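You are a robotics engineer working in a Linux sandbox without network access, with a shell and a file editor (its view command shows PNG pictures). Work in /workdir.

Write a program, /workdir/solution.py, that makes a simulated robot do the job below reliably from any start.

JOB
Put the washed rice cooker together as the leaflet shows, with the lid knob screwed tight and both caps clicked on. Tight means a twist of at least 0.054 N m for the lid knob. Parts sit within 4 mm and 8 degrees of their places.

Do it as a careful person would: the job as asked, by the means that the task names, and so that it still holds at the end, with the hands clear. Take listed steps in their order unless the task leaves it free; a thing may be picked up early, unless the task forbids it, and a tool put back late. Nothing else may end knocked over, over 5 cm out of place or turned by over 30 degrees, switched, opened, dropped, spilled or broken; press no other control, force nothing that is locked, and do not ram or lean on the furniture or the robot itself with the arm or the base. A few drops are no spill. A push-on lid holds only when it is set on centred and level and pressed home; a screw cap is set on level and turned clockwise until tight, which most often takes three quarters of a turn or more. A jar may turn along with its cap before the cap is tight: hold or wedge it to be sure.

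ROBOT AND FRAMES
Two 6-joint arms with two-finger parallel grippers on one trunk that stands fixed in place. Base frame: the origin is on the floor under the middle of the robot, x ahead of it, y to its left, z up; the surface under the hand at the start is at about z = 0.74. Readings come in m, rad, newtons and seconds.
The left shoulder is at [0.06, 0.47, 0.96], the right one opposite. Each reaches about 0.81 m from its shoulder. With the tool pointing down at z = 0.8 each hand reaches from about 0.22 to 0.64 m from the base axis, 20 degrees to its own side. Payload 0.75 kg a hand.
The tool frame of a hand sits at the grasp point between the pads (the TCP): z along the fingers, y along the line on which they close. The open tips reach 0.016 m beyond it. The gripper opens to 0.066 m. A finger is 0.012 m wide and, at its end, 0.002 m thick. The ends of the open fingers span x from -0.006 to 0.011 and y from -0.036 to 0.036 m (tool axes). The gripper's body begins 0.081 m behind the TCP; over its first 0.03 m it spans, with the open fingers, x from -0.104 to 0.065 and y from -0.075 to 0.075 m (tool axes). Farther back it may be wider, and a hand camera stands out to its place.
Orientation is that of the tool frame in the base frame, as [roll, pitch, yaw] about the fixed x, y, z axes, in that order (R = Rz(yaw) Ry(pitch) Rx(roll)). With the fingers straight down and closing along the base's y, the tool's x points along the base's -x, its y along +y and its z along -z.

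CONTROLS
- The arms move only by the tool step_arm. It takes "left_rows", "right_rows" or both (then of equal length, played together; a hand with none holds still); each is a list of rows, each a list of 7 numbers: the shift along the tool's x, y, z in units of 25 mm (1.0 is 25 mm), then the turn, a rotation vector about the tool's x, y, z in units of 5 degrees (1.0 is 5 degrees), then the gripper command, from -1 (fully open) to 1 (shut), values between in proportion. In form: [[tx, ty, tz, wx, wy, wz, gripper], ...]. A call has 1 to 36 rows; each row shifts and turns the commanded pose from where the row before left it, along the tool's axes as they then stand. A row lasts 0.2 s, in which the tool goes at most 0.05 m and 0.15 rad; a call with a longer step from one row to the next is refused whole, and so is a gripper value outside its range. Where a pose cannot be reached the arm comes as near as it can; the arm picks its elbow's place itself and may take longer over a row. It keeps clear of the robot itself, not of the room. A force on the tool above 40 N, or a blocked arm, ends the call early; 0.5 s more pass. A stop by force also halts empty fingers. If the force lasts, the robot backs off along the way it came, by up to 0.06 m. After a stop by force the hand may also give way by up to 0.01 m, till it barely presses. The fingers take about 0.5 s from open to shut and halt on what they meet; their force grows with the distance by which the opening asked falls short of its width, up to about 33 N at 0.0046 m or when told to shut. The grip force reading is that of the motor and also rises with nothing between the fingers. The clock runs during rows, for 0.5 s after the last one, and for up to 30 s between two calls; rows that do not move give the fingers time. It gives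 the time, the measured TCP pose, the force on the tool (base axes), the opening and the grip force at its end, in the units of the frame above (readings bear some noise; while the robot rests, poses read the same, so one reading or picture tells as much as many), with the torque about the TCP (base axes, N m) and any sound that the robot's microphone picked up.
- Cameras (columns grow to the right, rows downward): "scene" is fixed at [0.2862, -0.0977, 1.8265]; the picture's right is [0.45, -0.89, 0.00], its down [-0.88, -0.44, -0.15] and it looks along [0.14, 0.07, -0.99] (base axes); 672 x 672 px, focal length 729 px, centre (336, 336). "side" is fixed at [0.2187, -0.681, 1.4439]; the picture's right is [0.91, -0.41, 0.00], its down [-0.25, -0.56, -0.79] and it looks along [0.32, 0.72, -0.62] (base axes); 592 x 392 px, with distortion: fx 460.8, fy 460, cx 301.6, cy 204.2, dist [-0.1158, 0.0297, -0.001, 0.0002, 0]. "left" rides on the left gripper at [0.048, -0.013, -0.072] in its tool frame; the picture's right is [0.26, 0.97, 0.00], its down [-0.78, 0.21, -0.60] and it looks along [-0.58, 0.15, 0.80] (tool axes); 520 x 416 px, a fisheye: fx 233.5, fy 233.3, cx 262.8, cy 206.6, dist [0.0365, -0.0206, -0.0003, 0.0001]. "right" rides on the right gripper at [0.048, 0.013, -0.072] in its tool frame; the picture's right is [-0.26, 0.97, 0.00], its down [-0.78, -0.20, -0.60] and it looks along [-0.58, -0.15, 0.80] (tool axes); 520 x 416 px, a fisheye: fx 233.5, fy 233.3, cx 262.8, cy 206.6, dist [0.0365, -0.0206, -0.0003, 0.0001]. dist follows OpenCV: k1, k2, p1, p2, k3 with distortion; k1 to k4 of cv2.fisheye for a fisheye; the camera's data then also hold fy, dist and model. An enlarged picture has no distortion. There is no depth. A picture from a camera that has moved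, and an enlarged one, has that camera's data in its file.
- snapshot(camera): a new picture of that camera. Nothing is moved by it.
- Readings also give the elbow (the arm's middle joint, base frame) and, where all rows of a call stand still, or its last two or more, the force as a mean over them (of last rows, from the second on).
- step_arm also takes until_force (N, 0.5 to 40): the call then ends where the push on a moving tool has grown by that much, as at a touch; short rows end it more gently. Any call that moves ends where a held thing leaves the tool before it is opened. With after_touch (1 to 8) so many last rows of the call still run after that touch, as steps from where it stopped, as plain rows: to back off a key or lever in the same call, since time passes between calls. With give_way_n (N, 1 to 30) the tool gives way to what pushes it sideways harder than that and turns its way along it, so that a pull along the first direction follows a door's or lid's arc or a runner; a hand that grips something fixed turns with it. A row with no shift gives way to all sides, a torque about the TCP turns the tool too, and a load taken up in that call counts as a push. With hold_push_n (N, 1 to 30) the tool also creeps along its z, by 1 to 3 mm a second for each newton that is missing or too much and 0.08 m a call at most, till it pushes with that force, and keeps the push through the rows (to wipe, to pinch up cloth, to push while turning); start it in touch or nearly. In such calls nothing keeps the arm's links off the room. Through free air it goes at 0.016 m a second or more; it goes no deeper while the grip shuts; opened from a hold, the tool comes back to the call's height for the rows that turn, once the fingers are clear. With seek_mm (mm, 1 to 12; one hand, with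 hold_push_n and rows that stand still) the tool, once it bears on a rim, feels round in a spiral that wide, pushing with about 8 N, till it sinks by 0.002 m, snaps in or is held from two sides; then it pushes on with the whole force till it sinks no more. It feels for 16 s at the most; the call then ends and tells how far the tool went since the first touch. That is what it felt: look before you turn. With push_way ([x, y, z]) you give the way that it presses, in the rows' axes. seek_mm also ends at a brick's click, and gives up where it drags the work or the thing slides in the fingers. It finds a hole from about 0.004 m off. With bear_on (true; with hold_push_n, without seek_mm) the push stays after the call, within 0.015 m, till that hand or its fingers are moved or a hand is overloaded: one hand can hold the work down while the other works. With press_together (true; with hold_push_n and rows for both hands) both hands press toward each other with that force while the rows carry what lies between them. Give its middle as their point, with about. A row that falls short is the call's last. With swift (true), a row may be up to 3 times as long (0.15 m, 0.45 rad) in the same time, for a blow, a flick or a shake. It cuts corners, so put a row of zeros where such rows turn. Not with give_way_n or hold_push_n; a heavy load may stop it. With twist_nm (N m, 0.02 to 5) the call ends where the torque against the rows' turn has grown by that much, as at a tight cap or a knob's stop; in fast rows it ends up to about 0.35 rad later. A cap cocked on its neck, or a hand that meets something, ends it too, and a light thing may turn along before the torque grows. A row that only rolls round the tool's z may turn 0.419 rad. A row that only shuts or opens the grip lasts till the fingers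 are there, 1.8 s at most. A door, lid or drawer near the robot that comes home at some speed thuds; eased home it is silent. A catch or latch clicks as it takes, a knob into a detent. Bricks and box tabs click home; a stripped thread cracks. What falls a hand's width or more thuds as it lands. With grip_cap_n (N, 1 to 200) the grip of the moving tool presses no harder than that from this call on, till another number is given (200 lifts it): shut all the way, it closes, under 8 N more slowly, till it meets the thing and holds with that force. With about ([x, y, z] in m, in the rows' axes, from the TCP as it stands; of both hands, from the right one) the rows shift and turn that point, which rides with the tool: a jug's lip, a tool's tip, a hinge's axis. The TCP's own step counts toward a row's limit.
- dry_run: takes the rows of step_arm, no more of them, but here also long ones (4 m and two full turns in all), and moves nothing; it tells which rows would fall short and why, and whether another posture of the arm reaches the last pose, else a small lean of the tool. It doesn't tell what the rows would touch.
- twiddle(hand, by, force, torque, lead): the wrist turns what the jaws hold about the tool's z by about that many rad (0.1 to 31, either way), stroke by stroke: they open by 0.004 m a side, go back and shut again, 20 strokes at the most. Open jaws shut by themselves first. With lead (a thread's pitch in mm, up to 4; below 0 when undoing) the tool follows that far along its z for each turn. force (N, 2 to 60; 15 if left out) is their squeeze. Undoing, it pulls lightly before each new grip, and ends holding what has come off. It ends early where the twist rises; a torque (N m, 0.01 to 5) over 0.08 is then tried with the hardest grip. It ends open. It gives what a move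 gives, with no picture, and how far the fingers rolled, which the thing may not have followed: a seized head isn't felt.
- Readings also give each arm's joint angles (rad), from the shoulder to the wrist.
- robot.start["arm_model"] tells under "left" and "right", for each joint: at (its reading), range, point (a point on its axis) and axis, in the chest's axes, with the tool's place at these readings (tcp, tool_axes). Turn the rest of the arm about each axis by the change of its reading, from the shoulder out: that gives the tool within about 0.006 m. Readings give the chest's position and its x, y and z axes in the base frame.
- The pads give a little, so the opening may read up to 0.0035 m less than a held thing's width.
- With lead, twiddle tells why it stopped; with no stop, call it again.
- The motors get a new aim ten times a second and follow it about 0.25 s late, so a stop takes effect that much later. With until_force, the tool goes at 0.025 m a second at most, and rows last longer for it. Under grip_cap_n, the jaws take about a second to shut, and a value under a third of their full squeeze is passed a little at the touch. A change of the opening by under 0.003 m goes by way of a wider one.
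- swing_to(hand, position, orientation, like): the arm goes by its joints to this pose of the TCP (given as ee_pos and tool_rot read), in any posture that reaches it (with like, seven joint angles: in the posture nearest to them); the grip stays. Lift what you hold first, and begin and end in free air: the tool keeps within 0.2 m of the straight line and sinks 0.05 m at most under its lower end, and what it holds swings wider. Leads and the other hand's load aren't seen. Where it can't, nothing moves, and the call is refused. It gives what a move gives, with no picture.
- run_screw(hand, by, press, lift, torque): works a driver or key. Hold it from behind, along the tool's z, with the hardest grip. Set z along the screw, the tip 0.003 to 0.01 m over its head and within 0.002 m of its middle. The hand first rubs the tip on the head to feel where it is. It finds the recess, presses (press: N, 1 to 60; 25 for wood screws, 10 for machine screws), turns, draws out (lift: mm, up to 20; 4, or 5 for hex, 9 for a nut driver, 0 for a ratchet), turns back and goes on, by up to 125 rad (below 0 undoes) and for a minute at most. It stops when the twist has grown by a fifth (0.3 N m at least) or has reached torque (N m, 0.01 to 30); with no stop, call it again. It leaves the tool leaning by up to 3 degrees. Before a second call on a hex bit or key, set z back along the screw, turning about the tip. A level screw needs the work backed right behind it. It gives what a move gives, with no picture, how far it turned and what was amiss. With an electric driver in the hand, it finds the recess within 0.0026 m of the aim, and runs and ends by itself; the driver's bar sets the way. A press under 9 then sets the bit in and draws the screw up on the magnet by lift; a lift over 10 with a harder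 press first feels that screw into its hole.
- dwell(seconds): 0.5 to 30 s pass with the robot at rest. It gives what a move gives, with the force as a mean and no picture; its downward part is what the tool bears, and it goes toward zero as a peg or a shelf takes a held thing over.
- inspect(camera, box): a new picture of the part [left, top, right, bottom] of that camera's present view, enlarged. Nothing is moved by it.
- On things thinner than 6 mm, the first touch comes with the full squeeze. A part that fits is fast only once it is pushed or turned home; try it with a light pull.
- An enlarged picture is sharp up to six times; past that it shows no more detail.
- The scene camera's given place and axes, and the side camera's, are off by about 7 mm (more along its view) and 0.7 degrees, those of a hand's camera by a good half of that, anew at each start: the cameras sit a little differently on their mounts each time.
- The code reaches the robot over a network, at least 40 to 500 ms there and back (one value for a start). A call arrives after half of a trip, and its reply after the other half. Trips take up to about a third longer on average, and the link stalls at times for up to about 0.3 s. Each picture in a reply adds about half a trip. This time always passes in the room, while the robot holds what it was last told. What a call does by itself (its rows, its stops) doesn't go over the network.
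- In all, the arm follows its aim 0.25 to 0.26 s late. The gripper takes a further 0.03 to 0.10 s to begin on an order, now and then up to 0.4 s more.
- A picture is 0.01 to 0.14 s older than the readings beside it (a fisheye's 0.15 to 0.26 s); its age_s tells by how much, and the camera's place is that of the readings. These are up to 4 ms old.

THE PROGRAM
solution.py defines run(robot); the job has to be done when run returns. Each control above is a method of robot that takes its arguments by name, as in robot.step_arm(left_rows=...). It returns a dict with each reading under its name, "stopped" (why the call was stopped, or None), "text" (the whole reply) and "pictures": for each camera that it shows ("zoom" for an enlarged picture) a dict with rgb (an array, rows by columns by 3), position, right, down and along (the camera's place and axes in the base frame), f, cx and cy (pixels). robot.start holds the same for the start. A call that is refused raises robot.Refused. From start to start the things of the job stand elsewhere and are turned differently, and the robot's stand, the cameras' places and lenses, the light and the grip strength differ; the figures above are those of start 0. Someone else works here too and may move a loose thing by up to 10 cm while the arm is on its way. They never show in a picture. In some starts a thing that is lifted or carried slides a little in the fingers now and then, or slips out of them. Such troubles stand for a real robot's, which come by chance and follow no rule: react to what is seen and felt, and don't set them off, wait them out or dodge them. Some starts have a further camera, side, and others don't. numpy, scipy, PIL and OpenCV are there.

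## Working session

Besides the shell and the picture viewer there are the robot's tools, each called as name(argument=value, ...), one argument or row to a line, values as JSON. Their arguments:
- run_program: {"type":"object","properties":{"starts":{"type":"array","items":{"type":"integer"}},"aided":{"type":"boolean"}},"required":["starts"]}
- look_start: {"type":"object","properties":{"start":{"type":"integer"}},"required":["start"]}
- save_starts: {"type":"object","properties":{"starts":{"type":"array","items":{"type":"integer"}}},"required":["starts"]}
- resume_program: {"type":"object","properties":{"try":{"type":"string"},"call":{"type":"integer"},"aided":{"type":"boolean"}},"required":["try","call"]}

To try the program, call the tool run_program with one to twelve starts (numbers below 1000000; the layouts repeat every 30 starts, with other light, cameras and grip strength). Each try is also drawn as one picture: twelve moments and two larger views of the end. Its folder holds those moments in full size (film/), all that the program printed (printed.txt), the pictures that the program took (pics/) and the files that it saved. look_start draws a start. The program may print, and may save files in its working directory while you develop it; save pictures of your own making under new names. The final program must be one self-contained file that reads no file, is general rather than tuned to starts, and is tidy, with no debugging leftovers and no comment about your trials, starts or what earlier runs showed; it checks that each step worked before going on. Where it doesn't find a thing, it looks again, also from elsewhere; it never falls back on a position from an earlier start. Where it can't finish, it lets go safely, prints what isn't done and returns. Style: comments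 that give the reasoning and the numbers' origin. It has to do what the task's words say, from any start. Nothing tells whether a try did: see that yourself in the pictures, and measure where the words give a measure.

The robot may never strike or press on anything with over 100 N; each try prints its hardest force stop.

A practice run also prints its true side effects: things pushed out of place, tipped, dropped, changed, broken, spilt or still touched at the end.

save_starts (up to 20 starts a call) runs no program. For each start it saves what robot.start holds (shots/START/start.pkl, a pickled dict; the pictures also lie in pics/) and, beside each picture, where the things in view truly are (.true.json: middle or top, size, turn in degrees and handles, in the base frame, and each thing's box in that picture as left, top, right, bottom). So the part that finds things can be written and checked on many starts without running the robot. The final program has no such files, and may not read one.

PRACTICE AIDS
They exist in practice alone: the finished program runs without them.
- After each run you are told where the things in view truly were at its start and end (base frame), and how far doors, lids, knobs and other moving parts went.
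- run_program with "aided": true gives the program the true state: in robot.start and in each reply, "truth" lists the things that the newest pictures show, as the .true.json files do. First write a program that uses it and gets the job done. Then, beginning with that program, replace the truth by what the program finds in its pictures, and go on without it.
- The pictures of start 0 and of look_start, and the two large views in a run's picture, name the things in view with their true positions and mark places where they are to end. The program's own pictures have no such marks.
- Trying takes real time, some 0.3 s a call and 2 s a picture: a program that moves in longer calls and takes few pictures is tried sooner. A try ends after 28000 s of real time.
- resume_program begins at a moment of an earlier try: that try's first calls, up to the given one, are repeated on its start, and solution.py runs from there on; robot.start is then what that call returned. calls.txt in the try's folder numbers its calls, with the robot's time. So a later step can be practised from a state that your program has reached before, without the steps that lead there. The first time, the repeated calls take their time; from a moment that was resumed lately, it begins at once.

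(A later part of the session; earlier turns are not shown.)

```bash
cd /workdir && cat src/10_math.py src/20_shape.py src/30_view.py; cat dev/hook.py dev/build.py exp/full.py
```

```text
import contextlib
import copy
import itertools

import cv2
import numpy as np
from scipy.optimize import least_squares, nnls
from scipy.spatial import ConvexHull
from scipy.spatial.transform import Rotation

MM = 1e-3
DEG = np.pi / 180
X, Y, Z = np.eye(3)


# ---------------------------------------------------------------- poses

def turn(vector):
    return cv2.Rodrigues(np.asarray(vector, float))[0]


def turn_vector(matrix):
    return Rotation.from_matrix(matrix[:3, :3]).as_rotvec()


def turns(axis, angles):
    """Rotation matrices about one axis."""
    cross = np.cross(np.eye(3), axis)
    angles = np.asarray(angles, float)[..., None, None]
    return np.eye(3) + np.sin(angles) * cross + (1 - np.cos(angles)) * (cross @ cross)


def frame(rotation=np.eye(3), place=(0, 0, 0)):
    """A pose, or a stack of poses."""
    pose = np.zeros(np.broadcast_shapes(rotation.shape[:-2], np.shape(place)[:-1]) + (4, 4))
    pose[..., :3, :3], pose[..., :3, 3], pose[..., 3, 3] = rotation, place, 1
    return pose


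def shift(vector):
    return frame(place=vector)


def spin(vector):
    return frame(turn(vector))


def inverse(pose):
    back = pose[..., :3, :3].swapaxes(-1, -2)
    return frame(back, -(back @ pose[..., :3, 3:])[..., 0])


def carry(pose, points):
    if pose.ndim > 2:
        return points @ pose[..., :3, :3].swapaxes(-1, -2) + pose[..., None, :3, 3]
    return np.asarray(points, float) @ pose[:3, :3].T + pose[:3, 3]


def nudged(pose, step):
    """The pose shifted by step[:3] and turned about its own origin by step[3:], in the outer axes."""
    return frame(turn(step[3:]) @ pose[:3, :3], pose[:3, 3] + step[:3])


def gap(a, b):
    """The step that takes pose a to pose b (see nudged)."""
    return np.r_[b[:3, 3] - a[:3, 3], turn_vector(b[:3, :3] @ a[:3, :3].T)]


def norm(vectors):
    return np.linalg.norm(vectors, axis=-1)


def unit(vectors):
    return vectors / (norm(vectors)[..., None] + 1e-12)


def dot(a, b):
    return (a * b).sum(-1)


def heading(vector):
    return np.arctan2(vector[..., 1], vector[..., 0])


def wrap(angle, period=2 * np.pi):
    return (angle + period / 2) % period - period / 2


def tilt(pose):
    return np.arccos(np.clip(pose[..., 2, 2], -1, 1))



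def between(a, b, count):
    """Poses on the straight way from a to b, without a."""
    return np.array([nudged(a, gap(a, b) * share) for share in np.arange(1, count + 1) / count])


def tool_pose(place, course, lean=0.0):
    """Fingers down, then leant so that they point along the course. The hand's camera is on the near side."""
    return frame(turns(Z, course) @ turns(Y, np.pi - lean), place)

# ---------------------------------------------------------------- shapes

def cuboid(x0, x1, y0, y1, z0, z1):
    return [[(x0, y0, z), (x1, y0, z), (x1, y1, z), (x0, y1, z)] for z in (z0, z1)]


class Shape:
    """A rigid thing as the edges that a picture shows of it and the solids that hide them.

    Sizes are given in mm. An edge sample is a row of: point, tangent, the normals of the two faces
    that meet there, and the radius to which the edge is rounded.
    """

    def __init__(self):
        self.edges, self.blocks, self.cones, self.turned = np.zeros((0, 13)), [], [], []
        self.skin = np.zeros((0, 3))  # points on its surface

    def add_edge(self, points, tangent, face_a, face_b, radius):
        columns = [np.broadcast_to(c, points.shape) for c in (points, tangent, face_a, face_b)]
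        self.edges = np.vstack([self.edges, np.column_stack(columns + [np.full(len(points), radius)])])

    def convex(self, ends, radius, spacing, sign):
        """Adds the edges of the solid between two like polygons and gives its planes."""
        a, b = np.array(ends, float) * MM
        n = len(a)
        faces = [a, b] + [np.array([a[i], a[(i + 1) % n], b[(i + 1) % n], b[i]]) for i in range(n)]
        normals = [unit(np.cross(f[1] - f[0], f[2] - f[0]) * 1e6) for f in faces]
        normals = [m * np.sign(m @ (f[0] - np.vstack([a, b]).mean(0))) for m, f in zip(normals, faces)]
        for i in range(n if spacing else 0):
            j = (i + 1) % n
            for p, q, f, g in ((a[i], a[j], 0, i + 2), (b[i], b[j], 1, i + 2), (a[j], b[j], i + 2, j + 2)):
                count = max(1, int(norm(q - p) / MM / spacing + 0.37))
                share = 0.08 + 0.84 * (np.arange(count) + 0.5) / count
                self.add_edge(p + share[:, None] * (q - p), unit(q - p), sign * normals[f], sign * normals[g],
                              radius * MM)
        return np.array([[*m, m @ f[0]] for m, f in zip(normals, faces)])

    def block(self, ends, radius=0.0, hollow=None, spacing=1.5):
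        outer = self.convex(ends, radius, spacing, 1)
        inner = None
        if hollow is not None:
            inner = self.convex(hollow, 0, spacing, -1)
            # The hollow's mouth lies in a face of the block, which is one of the faces at its edges.
            for plane in outer:
                for columns in (slice(6, 9), slice(9, 12)):
                    at_mouth = abs(self.edges[:, :3] @ plane[:3] - plane[3]) < 1e-6
                    self.edges[at_mouth & (self.edges[:, columns] @ plane[:3] < -0.999), columns] = plane[:3]
                inner[abs(inner - plane).max(1) < 1e-6, 3] += 1
            inner[:, 3] += 0.05 * MM
        self.blocks.append((outer, inner))
        low, high = np.array(ends, float) * MM
        rings = np.linspace(low, high, 5)
        self.skin = np.vstack([self.skin, np.linspace(rings, np.roll(rings, 1, 1), 4, False).reshape(-1, 3)])
        return self

    def hull(self, points):
        """A solid that only hides things."""
        self.blocks.append((ConvexHull(np.array(points, float) * MM).equations * [1, 1, 1, -1], None))
        return self

    def lathe(self, profile, at=(0, 0), count=48):
        """A turned solid about z. The profile (r, z, rounding) runs outward below and inward on top.

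        A corner without a rounding shows no usable edge.
        """
        corners = np.array([p[:2] for p in profile], float) * MM
        along = unit(np.diff(corners, axis=0) * 1e3)
        outward = np.column_stack([along[:, 1], -along[:, 0]])
        angle = np.arange(count) * 2 * np.pi / count
        radial = np.column_stack([np.cos(angle), np.sin(angle), 0 * angle])
        middle = np.array([*at, 0]) * MM
        for i in range(1, len(profile) - 1):
            if len(profile[i]) == 3:
                faces = [radial * r + Z * z for r, z in outward[i - 1:i + 1]]
                self.add_edge(middle + radial * corners[i, 0] + Z * corners[i, 1], np.cross(Z, radial), *faces,
                              profile[i][2] * MM)
        self.cones += [(middle, *p, *q) for p, q in zip(corners, corners[1:])]
        self.turned.append((middle, np.vstack([corners[:1] * [0, 1], corners, corners[-1:] * [0, 1]])))
        self.skin = np.vstack([self.skin] + [middle + r * radial[::count // 16] + z * Z for r, z in corners if r])
        return self

    def distance(self, points):
        """From each point to the solid, below zero inside. Off a block's corners it comes out a little short."""
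        least = np.full(len(points), np.inf)
        for outer, inner in self.blocks:
            away = (points @ outer[:, :3].T - outer[:, 3]).max(1)
            if inner is not None:
                away = np.maximum(away, (inner[:, 3] - points @ inner[:, :3].T).min(1))
            least = np.minimum(least, away)
        for middle, corners in self.turned:
            r, z = norm(points[:, :2] - middle[:2]), points[:, 2]
            square, inside = np.full(len(points), np.inf), np.zeros(len(points), bool)
            for (r0, z0), (dr, dz) in zip(corners, np.diff(corners, axis=0)):
                if dr or dz:
                    share = np.clip(((r - r0) * dr + (z - z0) * dz) / (dr * dr + dz * dz), 0, 1)
                    square = np.minimum(square, (r - r0 - share * dr) ** 2 + (z - z0 - share * dz) ** 2)
                if dz:
                    inside ^= ((z > z0) != (z > z0 + dz)) & (r < r0 + (z - z0) * dr / dz)
            least = np.minimum(least, np.where(inside, -1, 1) * np.sqrt(square))
        return least

    def hides(self, eye, points):
        ray = points - eye
        end = 1 - 0.3 * MM / norm(ray)
        hidden = np.zeros(len(points), bool)

        def span(planes):
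            rate = ray @ planes[:, :3].T + 1e-12
            meet = (planes[:, 3] - planes[:, :3] @ eye) / rate
            return (np.where(rate < 0, meet, 0).max(1).clip(0),
                    np.minimum(np.where(rate > 0, meet, 1).min(1), end))

        for outer, inner in self.blocks:
            enter, leave = span(outer)
            hit = enter < leave
            if inner is not None:
                free_from, free_to = span(inner)
                hit &= (free_from > enter) | (free_to < leave)
            hidden |= hit
        for middle, r0, z0, r1, z1 in self.cones:
            start = eye - middle
            if abs(z1 - z0) < 1e-6:
                t = (z0 - start[2]) / (ray[:, 2] + 1e-12)
                r = norm(start[:2] + t[:, None] * ray[:, :2])
                hidden |= (t > 0) & (t < end) & ((r - r0) * (r - r1) < 0)
                continue
            slope = (r1 - r0) / (z1 - z0)
            r_start, r_rate = r0 + slope * (start[2] - z0), slope * ray[:, 2]
            a = dot(ray[:, :2], ray[:, :2]) - r_rate ** 2 + 1e-15
            b = ray[:, :2] @ start[:2] - r_start * r_rate
            square = b * b - a * (start[:2] @ start[:2] - r_start ** 2)
            for root in (-1, 1):
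                t = (-b + root * np.sqrt(abs(square))) / a
                z = start[2] + t * ray[:, 2]
                hidden |= (square > 0) & (t > 0) & (t < end) & ((z - z0) * (z - z1) < 0)
        return hidden

    def outline(self, eye):
        """Edge points and tangents as seen from the eye, a point just outside of each, and whether
        the edge faces the eye at all and is a border of the silhouette."""
        point, tangent, a, b, radius = np.split(self.edges, [3, 6, 9, 12], axis=1)
        sight = unit(point - eye)
        shows_a, shows_b = dot(a, sight) < 0, dot(b, sight) < 0
        middle = unit(a + b)
        # On a rounded edge the silhouette lies where the sight line grazes the rounding.
        graze = unit(np.cross(tangent, sight))
        graze *= np.sign(dot(graze, middle))[:, None]
        border = shows_a != shows_b
        seen = point + radius * (np.where(border[:, None], graze, middle) - middle / dot(middle, a)[:, None])
        rows = [(seen, tangent, point + 0.15 * MM * middle, shows_a | shows_b, border)]
        for centre, r0, z0, r1, z1 in self.cones:
            if z1 - z0 > max(2 * abs(r1 - r0), 4 * MM) and min(r0, r1) > 0:
                start = eye - centre
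                cosine = (r0 + (r1 - r0) / (z1 - z0) * (start[2] - z0)) / (norm(start[:2]) + 1e-9)
                share = np.linspace(0.2, 0.8, int(np.clip((z1 - z0) / (2 * MM) + 0.37, 3, 10)))[:, None]
                for side in (-1, 1):
                    angle = heading(start) + side * np.arccos(np.clip(cosine, -1, 1))
                    radial = np.array([np.cos(angle), np.sin(angle), 0])
                    low, high = centre + r0 * radial + z0 * Z, centre + r1 * radial + z1 * Z
                    line = low + share * (high - low)
                    there = np.full(len(line), abs(cosine) < 0.95)
                    rows.append((line, 0 * line + unit(high - low), line + 0.15 * MM * radial, there, there))
        return [np.concatenate(column) for column in zip(*rows)]


# ---------------------------------------------------------------- pictures

PIXEL_ORIGIN = 0.5  # the cameras' data count from a pixel's corner, arrays from its middle
EDGE_STEP = 0.12  # a step in brightness of this share counts as half an edge
HUES = np.array([[1, 0, 0], [-1, 1, 1], [0, -1, 0]], np.float32)


class Lens:
    """A camera's projection and its pose in the world."""

    def __init__(self, picture):
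        self.size = np.array(picture['rgb'].shape[1::-1])
        self.focal = np.array([picture['f'], picture.get('fy', picture['f'])])
        self.centre = np.array([picture['cx'], picture['cy']]) - PIXEL_ORIGIN
        self.fisheye = picture.get('model') == 'fisheye'
        self.dist = np.array(picture.get('dist', np.zeros(5)), float)
        axes = np.column_stack([picture['right'], picture['down'], picture['along']])
        self.pose = frame(Rotation.from_matrix(axes).as_matrix(), picture['position'])

    @property
    def eye(self):
        return self.pose[:3, 3]

    def pixels(self, points):
        local = (points - self.eye) @ self.pose[:3, :3]
        k = self.dist
        if self.fisheye:
            off_axis = norm(local[..., :2]) + 1e-12
            angle = np.arctan2(off_axis, local[..., 2])
            flat = local[..., :2] * (angle * np.polyval([*k[3::-1], 1], angle ** 2) / off_axis)[..., None]
        else:
            flat = local[..., :2] / np.maximum(local[..., 2:], 1e-4)
            flat = flat * np.polyval([k[1], k[0], 1], np.minimum(dot(flat, flat), 1.5))[..., None]
        return flat * self.focal + self.centre

    def rays(self, pixels):
        """Sight lines through pixels of a picture without distortion."""
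        flat = (np.asarray(pixels, float) - self.centre) / self.focal
        return np.concatenate([flat, np.ones_like(flat[..., :1])], -1) @ self.pose[:3, :3].T

    def on_level(self, pixels, height):
        ray = self.rays(pixels)
        return self.eye + ray * ((height - self.eye[2]) / ray[..., 2:])

    def box_around(self, point, radius):
        """The square of the picture that holds a ball, moved inside the borders; None if the ball is out of view."""
        middle = self.pixels(point)
        if (point - self.eye) @ self.pose[:3, 2] < 0.01 or not self.shows(middle):
            return None
        half = np.clip(self.focal[0] * np.arctan(radius / norm(point - self.eye)), 20, self.size.min() / 2 - 1)
        middle = np.clip(middle, half, self.size - half)
        return [int(b) for b in (*(middle - half), *(middle + half))]

    def shows(self, pixels, margin=3):
        inside = ((pixels > margin) & (pixels < self.size - 1 - margin)).all(-1)
        if self.fisheye:
            inside &= norm(pixels - self.centre) < 1.08 * self.focal[0]  # the picture's round border
        return inside


def sample(image, pixels):
    flat = np.ascontiguousarray(pixels.reshape(len(pixels), -1, 2), np.float32)
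    values = cv2.remap(image, flat, None, cv2.INTER_LINEAR, borderMode=cv2.BORDER_REPLICATE)
    return values.reshape(pixels.shape[:-1] + image.shape[2:])


class View(Lens):
    """A picture prepared for finding edges. `screens` lists (shape, pose) of what may stand in the way."""

    def __init__(self, picture):
        super().__init__(picture)
        self.rgb = np.ascontiguousarray(picture['rgb'])
        self.screens = []
        # In the logarithm an edge in shadow is as strong as in the light; the offset keeps the grain down.
        self.tone = np.log(cv2.GaussianBlur(self.rgb.astype(np.float32), (0, 0), 0.8) + 14)
        self.blurred = {}

    def slopes(self, blur):
        """Gradients along columns and rows, of the brightness and of two colour differences."""
        if blur not in self.blurred:
            mix = np.array([[0.33, 0.34, 0.33], [1.0, -1.0, 0], [0.4, 0.4, -0.8]], np.float32)
            image = cv2.GaussianBlur(self.tone @ mix.T, (0, 0), blur)
            scale = np.hypot(blur, 1.2) * 2.5 / 8  # a sharp step of 1 then gives a slope of about 1
            self.blurred[blur] = [cv2.Sobel(image, -1, 1 - i, i, scale=scale) for i in (0, 1)]
        return self.blurred[blur]

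    def strength(self, pixels, normals, blur):
        """How clearly an edge with these normals shows at these pixels, from 0 to nearly 1."""
        by_x, by_y = (sample(s, pixels) for s in self.slopes(blur))
        normals = normals.reshape(len(normals), *[1] * (pixels.ndim - 2), 2).astype(np.float32)
        across = norm(by_x * normals[..., :1] + by_y * normals[..., 1:])
        along = norm(by_y * normals[..., :1] - by_x * normals[..., 1:])
        step = np.maximum(across - along, 0)
        return step / (step + EDGE_STEP)

    def edges(self, shape, pose, spacing=3.0):
        """The visible edge samples of a shape: their index, world points, pixels and normals in the picture."""
        eye = carry(inverse(pose), self.eye)
        point, tangent, outside, facing, _ = shape.outline(eye)
        world = carry(pose, point)
        pixels = self.pixels(world)
        index = np.flatnonzero(facing & self.shows(pixels))
        index = index[~shape.hides(eye, outside[index])]
        for other, place in self.screens:
            if other is not shape and len(index):
                back = inverse(place)
                index = index[~other.hides(carry(back, self.eye), carry(back @ pose, outside[index]))]
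        along = unit(self.pixels(world[index] + 1e-4 * tangent[index] @ pose[:3, :3].T) - pixels[index])
        # Samples that crowd in the picture tell nothing new.
        cell = np.column_stack([pixels[index] // spacing, abs(along[:, 0]) > 0.7])
        first = np.sort(np.unique(cell, axis=0, return_index=True)[1])
        index, along = index[first], along[first]
        return index, world[index], pixels[index], along[:, ::-1] * [1, -1]

    def match(self, pixels, normals, reach):
        """For each sample: the offset along its normal to the likeliest edge within reach, and its strength."""
        blur = 0.7 if reach < 7 else 1.5 if reach < 16 else 3.0
        offsets = np.linspace(-reach, reach, 25)
        lines = pixels[:, None] + offsets[:, None] * normals[:, None]
        aside = normals[:, None, ::-1] * [1, -1] * (1 + blur)
        profile = sum(self.strength(lines + k * aside, normals, blur) for k in (-1, 0, 1)) / 3
        left, here, right = profile[:, :-2], profile[:, 1:-1], profile[:, 2:]
        worth = here * ((here >= left) & (here > right)) * np.exp(-1.5 * (offsets[1:-1] / reach) ** 2)
        best = np.arange(len(pixels)), worth.argmax(1)
        between = (right - left)[best] / (2 * (2 * here - left - right)[best] + 1e-9)
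        return offsets[1:-1][best[1]] + np.clip(between, -0.5, 0.5) * reach / 12, here[best] * (worth[best] > 0)

    def rates(self, world, normals, origin):
        """Pixels along each normal per step (see nudged) of a pose with this origin."""
        here = self.pixels(world)
        by_shift = np.column_stack([dot(self.pixels(world + 1e-5 * axis) - here, normals) for axis in (X, Y, Z)]) / 1e-5
        return np.hstack([by_shift, np.cross(world - origin, by_shift)])

    def coloured(self, colour, white):
        """The pixels that pass a test of their red to green, green to blue and brightness (logarithms, against a grey)."""
        return colour(*np.moveaxis(self.tone @ HUES - white, -1, 0)).astype(np.float32)

    def cover(self, thing, pose):
        """The pixels within a thing's outline."""
        corners = cv2.convexHull(np.clip(self.pixels(carry(pose, thing.shape.skin)), -5e3, 5e3).astype(np.int32))
        return cv2.fillConvexPoly(np.zeros(self.rgb.shape[:2], np.float32), corners, 1.0)

    def scale(self, point):
        """Pixels per metre at that point."""
        return self.focal[0] / norm(point - self.eye)


class Fit:
    """A pose found in pictures: how well the edges agree (0 to 1) and what they tell of it (an inverse covariance)."""

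    def __init__(self, pose, score, info, count):
        self.pose, self.score, self.info, self.count = pose, score, info, count


def doubts(pose, pivot, sizes):
    """The spread (see refine) of a pose that may shift along the pivot's axes and turn about them by these sizes."""
    axes = pivot[:3, :3].T
    steps = np.block([[axes, 0 * axes], [np.cross(axes, pose[:3, 3] - pivot[:3, 3]), axes]])
    return steps.T * sizes


def refine(views, shape, pose, spread, reaches=(12, 8, 5, 3, 3), anchor=None):
    """Moves a shape (or one for each view) onto the edges in the views.

    `spread` is the doubt about the anchor pose: 3 shifts and 3 turns, or six likely steps as columns.
    """
    shapes = shape if isinstance(shape, list) else [shape] * len(views)
    anchor = pose if anchor is None else anchor
    spread = np.diag(spread) if np.ndim(spread) == 1 else spread
    prior = np.linalg.inv(spread @ spread.T)
    info, weight = np.zeros((6, 6)), np.zeros(0)
    for reach in reaches:
        rows = []
        for view, shape in zip(views, shapes):
            _, world, pixels, normals = view.edges(shape, pose)
            if len(world):
                rows.append((view.rates(world, normals, pose[:3, 3]), *view.match(pixels, normals, reach)))
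        if not rows:
            return Fit(pose, 0.0, info, 0)
        rates, offsets, strength = (np.concatenate(column) for column in zip(*rows))
        step, pull = np.zeros(6), prior @ gap(pose, anchor)
        for width in (1.0, 0.6, 0.4, 0.3, 0.3):
            weight = strength / (1 + ((offsets - rates @ step) / max(width * reach, 1.2)) ** 2) ** 2
            # Neighbouring samples share their error, so all of them count as some 40 with a pixel of noise.
            trust = weight * min(1, 80 / len(weight)) / max(1, reach / 5) ** 2
            info = rates.T @ (rates * trust[:, None])
            step = np.linalg.solve(info + prior, rates.T @ (offsets * trust) + pull)
        pose = nudged(pose, step)
    return Fit(pose, weight.mean(), info, len(weight))


def slides(view, shape, pose, radius, count=3, level=False, steps=24):
    """The best few poses among shifts of up to `radius` across the view (or along the level, as on a table)."""
    _, world, pixels, normals = view.edges(shape, pose, spacing=6)
    if len(world) < 6:
        return []
    keep = np.unique(np.linspace(0, len(world) - 1, 160).astype(int))
    middle = world.mean(0)
    span = max(radius * view.scale(middle), 4)
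    pitch = max(span / steps, 2.0)
    ticks = np.arange(-int(span / pitch), int(span / pitch) + 1) * pitch
    moves = np.stack(np.meshgrid(ticks, ticks), -1)
    blur = 1.5 if pitch < 3 else 3.0 if pitch < 6 else 5.0
    worth = view.strength(pixels[keep, None, None] + moves, normals[keep], blur).mean(0)
    peaks = np.argwhere(worth >= cv2.dilate(worth, np.ones((3, 3))))
    peaks = peaks[np.argsort(-worth[tuple(peaks.T)])[:count]]
    basis = np.array([X, Y]) if level else np.linalg.svd((middle - view.eye)[None])[2][1:]
    rate = (view.pixels(middle + 1e-4 * basis) - view.pixels(middle)) / 1e-4
    return [(worth[tuple(p)], shift(moves[tuple(p)] @ np.linalg.inv(rate) @ basis) @ pose) for p in peaks]


def locate(views, shape, guesses, spread, radius, count=3, level=False):
    """The best fit of a shape near any of the guessed poses. The search runs in the first view."""
    starts = [s for guess in guesses for s in slides(views[0], shape, guess, radius, count, level)]
    starts = [pose for _, pose in sorted(starts, key=lambda s: -s[0])[:count]] or guesses[:1]
    fits = [refine(views, shape, start, spread, (14, 9, 6, 4)) for start in starts]
    best = max(fits, key=lambda f: f.score)
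    return refine(views, shape, best.pose, spread, (5, 3, 3), anchor=starts[fits.index(best)])

import pickle,time,sys,traceback,copy
np.set_printoptions(precision=1,suppress=True,linewidth=170)
LOG=[];_T0=time.time();_NOTES=open('notes.txt','w');_CALLS=[0]
def note(*a):
    print('[%d %.0fs]'%(_CALLS[0],time.time()-_T0),*a,file=_NOTES,flush=True)
_view=Arm.view
def _v(self,box=None):
    v=_view(self,box);LOG.append(dict(kind='view',cam=self.name,n=_CALLS[0],rgb=v.rgb,lens={k:getattr(v,k) for k in('size','focal','centre','fisheye','dist','pose')},tool=v.tool,creep=v.tool[:3,3]-self.pose()[:3,3],width=self.width,joints=self.joints,tag=TAG[0]));return v
Arm.view=_v
_sview=Cell.scene_view
def _s(self,*a,**k):
    v=_sview(self,*a,**k)
    if v: LOG.append(dict(kind='view',cam='scene',n=_CALLS[0],rgb=v.rgb,lens={k:getattr(v,k) for k in('size','focal','centre','fisheye','dist','pose')},tag=TAG[0]))
    return v
Cell.scene_view=_s
TAG=['']
class Spy:
    def __init__(s,r): s.r=r;s.start=r.start;s.Refused=r.Refused;s.truth={t['name']:t for t in r.start.get('truth',[])}
    def __getattr__(s,k):
        def f(**a):
            _CALLS[0]+=1;r=getattr(s.r,k)(**a)
            for t in r.get('truth') or []: s.truth[t['name']]=t
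            if k not in('snapshot','inspect'):
                LOG.append(dict(kind=k,n=_CALLS[0],args=a,reply={x:y for x,y in r.items() if x!='pictures'},tag=TAG[0]))
                extra=[l for l in r['text'].split('\n') if not l.startswith(('stops so far','time','left_','right_','chest','left joints','right joints','stops so far'))]
                extra=[l for l in extra if l]
                if extra or r['stopped']: note('   >>',r['stopped'],'|'.join(extra)[:400])
            return r
        return f
def mark(views,shape,pose):
    for v in views:
        for e in LOG[::-1]:
            if e['kind']=='view' and e['rgb'] is v.rgb: e.setdefault('marks',[]).append(v.edges(shape,pose)[2]);break
def save_state(c,name,**more):
    plain=lambda o:{k:v for k,v in o.__dict__.items() if isinstance(v,(np.ndarray,float,int,str,set))or k=='sightings'}
    pickle.dump(dict(objs=[plain(o) for o in [c]+c.arms],things={k:t.pose for k,t in c.things.items()},flat={p.name:p.lies_flat for p in c.parts},start=START[0],more=more),open(name,'wb'))
    note('SAVED',name,'after call',_CALLS[0])
def load_state(robot,name,cls=None):
    d=pickle.load(open(name,'rb'));now=robot.start;robot.start=START[0]=d['start']
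    c=(cls or Job)(robot);robot.start=now
    for o,x in zip([c]+c.arms,d['objs']): o.__dict__.update(x)
    c.scene_lens.pose=c.scene_fix@c.scene_given;c.things.pop('unknown',0)
    c.things['stand']=Thing('stand',stand_shape());c.things['trunk']=Thing('trunk', Shape().block(cuboid(-200, 195, -700, 700, 500, 820), spacing=0))
    for k,p in d['things'].items():
        if k in c.things: c.things[k].pose=p
    if 'stand' not in d['things']: del c.things['stand']
    for a in c.arms: a.take_reading(now)
    for p in c.parts: p.lies_flat=d.get('flat',{}).get(p.name,True)
    for a in c.arms: a.heard=''
    c.more=d['more'];return c
START=[None]
_run=run
def run(robot):
    robot=Spy(robot)
    if 'arm_model' in robot.start and 'scene' in robot.start.get('pictures',{}): pickle.dump(robot.start,open('start.pkl','wb'));START[0]=robot.start
    try: experiment(robot)
    except Exception: note(traceback.format_exc())
    finally: note('end');pickle.dump(LOG,open('log2.pkl','wb'))
TN={'lid':'cooker lid','paddle':'rice paddle'}
def set_truth(c,robot,parts):
    T=robot.truth;ck=np.r_[np.array(T['rice cooker']['centre'][:2])-[-.015,.011],.75];c.things.pop('unknown',0)
    for part in parts:
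        t=T[TN.get(part.name,part.name)]
        R=turns(Z,(t['yaw']+90)*DEG);tl=t['tilt']*DEG
        if t['tilt']==90: R=R@turn((X if part.name=='paddle holder' else Y)*tl)
        elif t['tilt']>5: R=turn(Y*tl*(1 if part.name=='lid' else -1))@R
        part.pose=frame(R,np.array(t['centre'])-ck-R@part.middle);c.things[part.name]=part;part.lies_flat=t['tilt'] in(0,90) and t['centre'][2]<.80
    c.things['stand']=Thing('stand',stand_shape(),shift([-.16,-.276,0]));c.things['trunk']=Thing('trunk', Shape().block(cuboid(-200, 195, -700, 700, 500, 820), spacing=0),c.arms[0].base)
def begin(robot):
    c=Job(robot)
    for a in c.arms: a.follow([c.rest_joints(a)])
    c.find_cooker(.09)
    for a in c.arms:
        c.calibrate(a);c.travel(a,c.rest_joints(a))
    return c

def st(a,tag=''):
    r=a.reply;T=a.pose();f=r.get(a.name+'_mean force',r[a.name+'_contact_force'])
    note(tag,'pad',carry(T,PAD)*1e3,'w %.1f gf %.0f'%(a.width*1e3,r[a.name+'_grasp_force']),'F',np.array(f),'M',np.array(r[a.name+'_ft_torque'])*100)
def desc(m):
    f=lambda T:'%d@%d'%((np.pi-tilt(T))/DEG,heading(T[:3,2])/DEG)
    return f"{m.arm.name[0].upper()}w{m.width*1e3:.0f}:{f(m.pick)}>{f(m.drop)}"
def up(T,h): return shift(Z*h)@T

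def tr(c,tag=''):
    T=c.robot.truth
    if T: note('   truth',tag,*[f"{k[:9]} {np.array(T[k]['centre'])*1e3} y{T[k]['yaw']} t{T[k]['tilt']};" for k in ([TN.get(tag,tag)] if tag else ['lid knob','cooker lid','steam basket','inner pot'])+['rice cooker'] if k in T])
import sys,glob
src=''.join(open(f).read() for f in sorted(glob.glob('/workdir/src/*.py')))
if len(sys.argv)>1: src+='\n\n'+open('/workdir/dev/hook.py').read()+open(sys.argv[1]).read()
open('/workdir/solution.py','w').write(src)
def experiment(robot): _run(robot)
```

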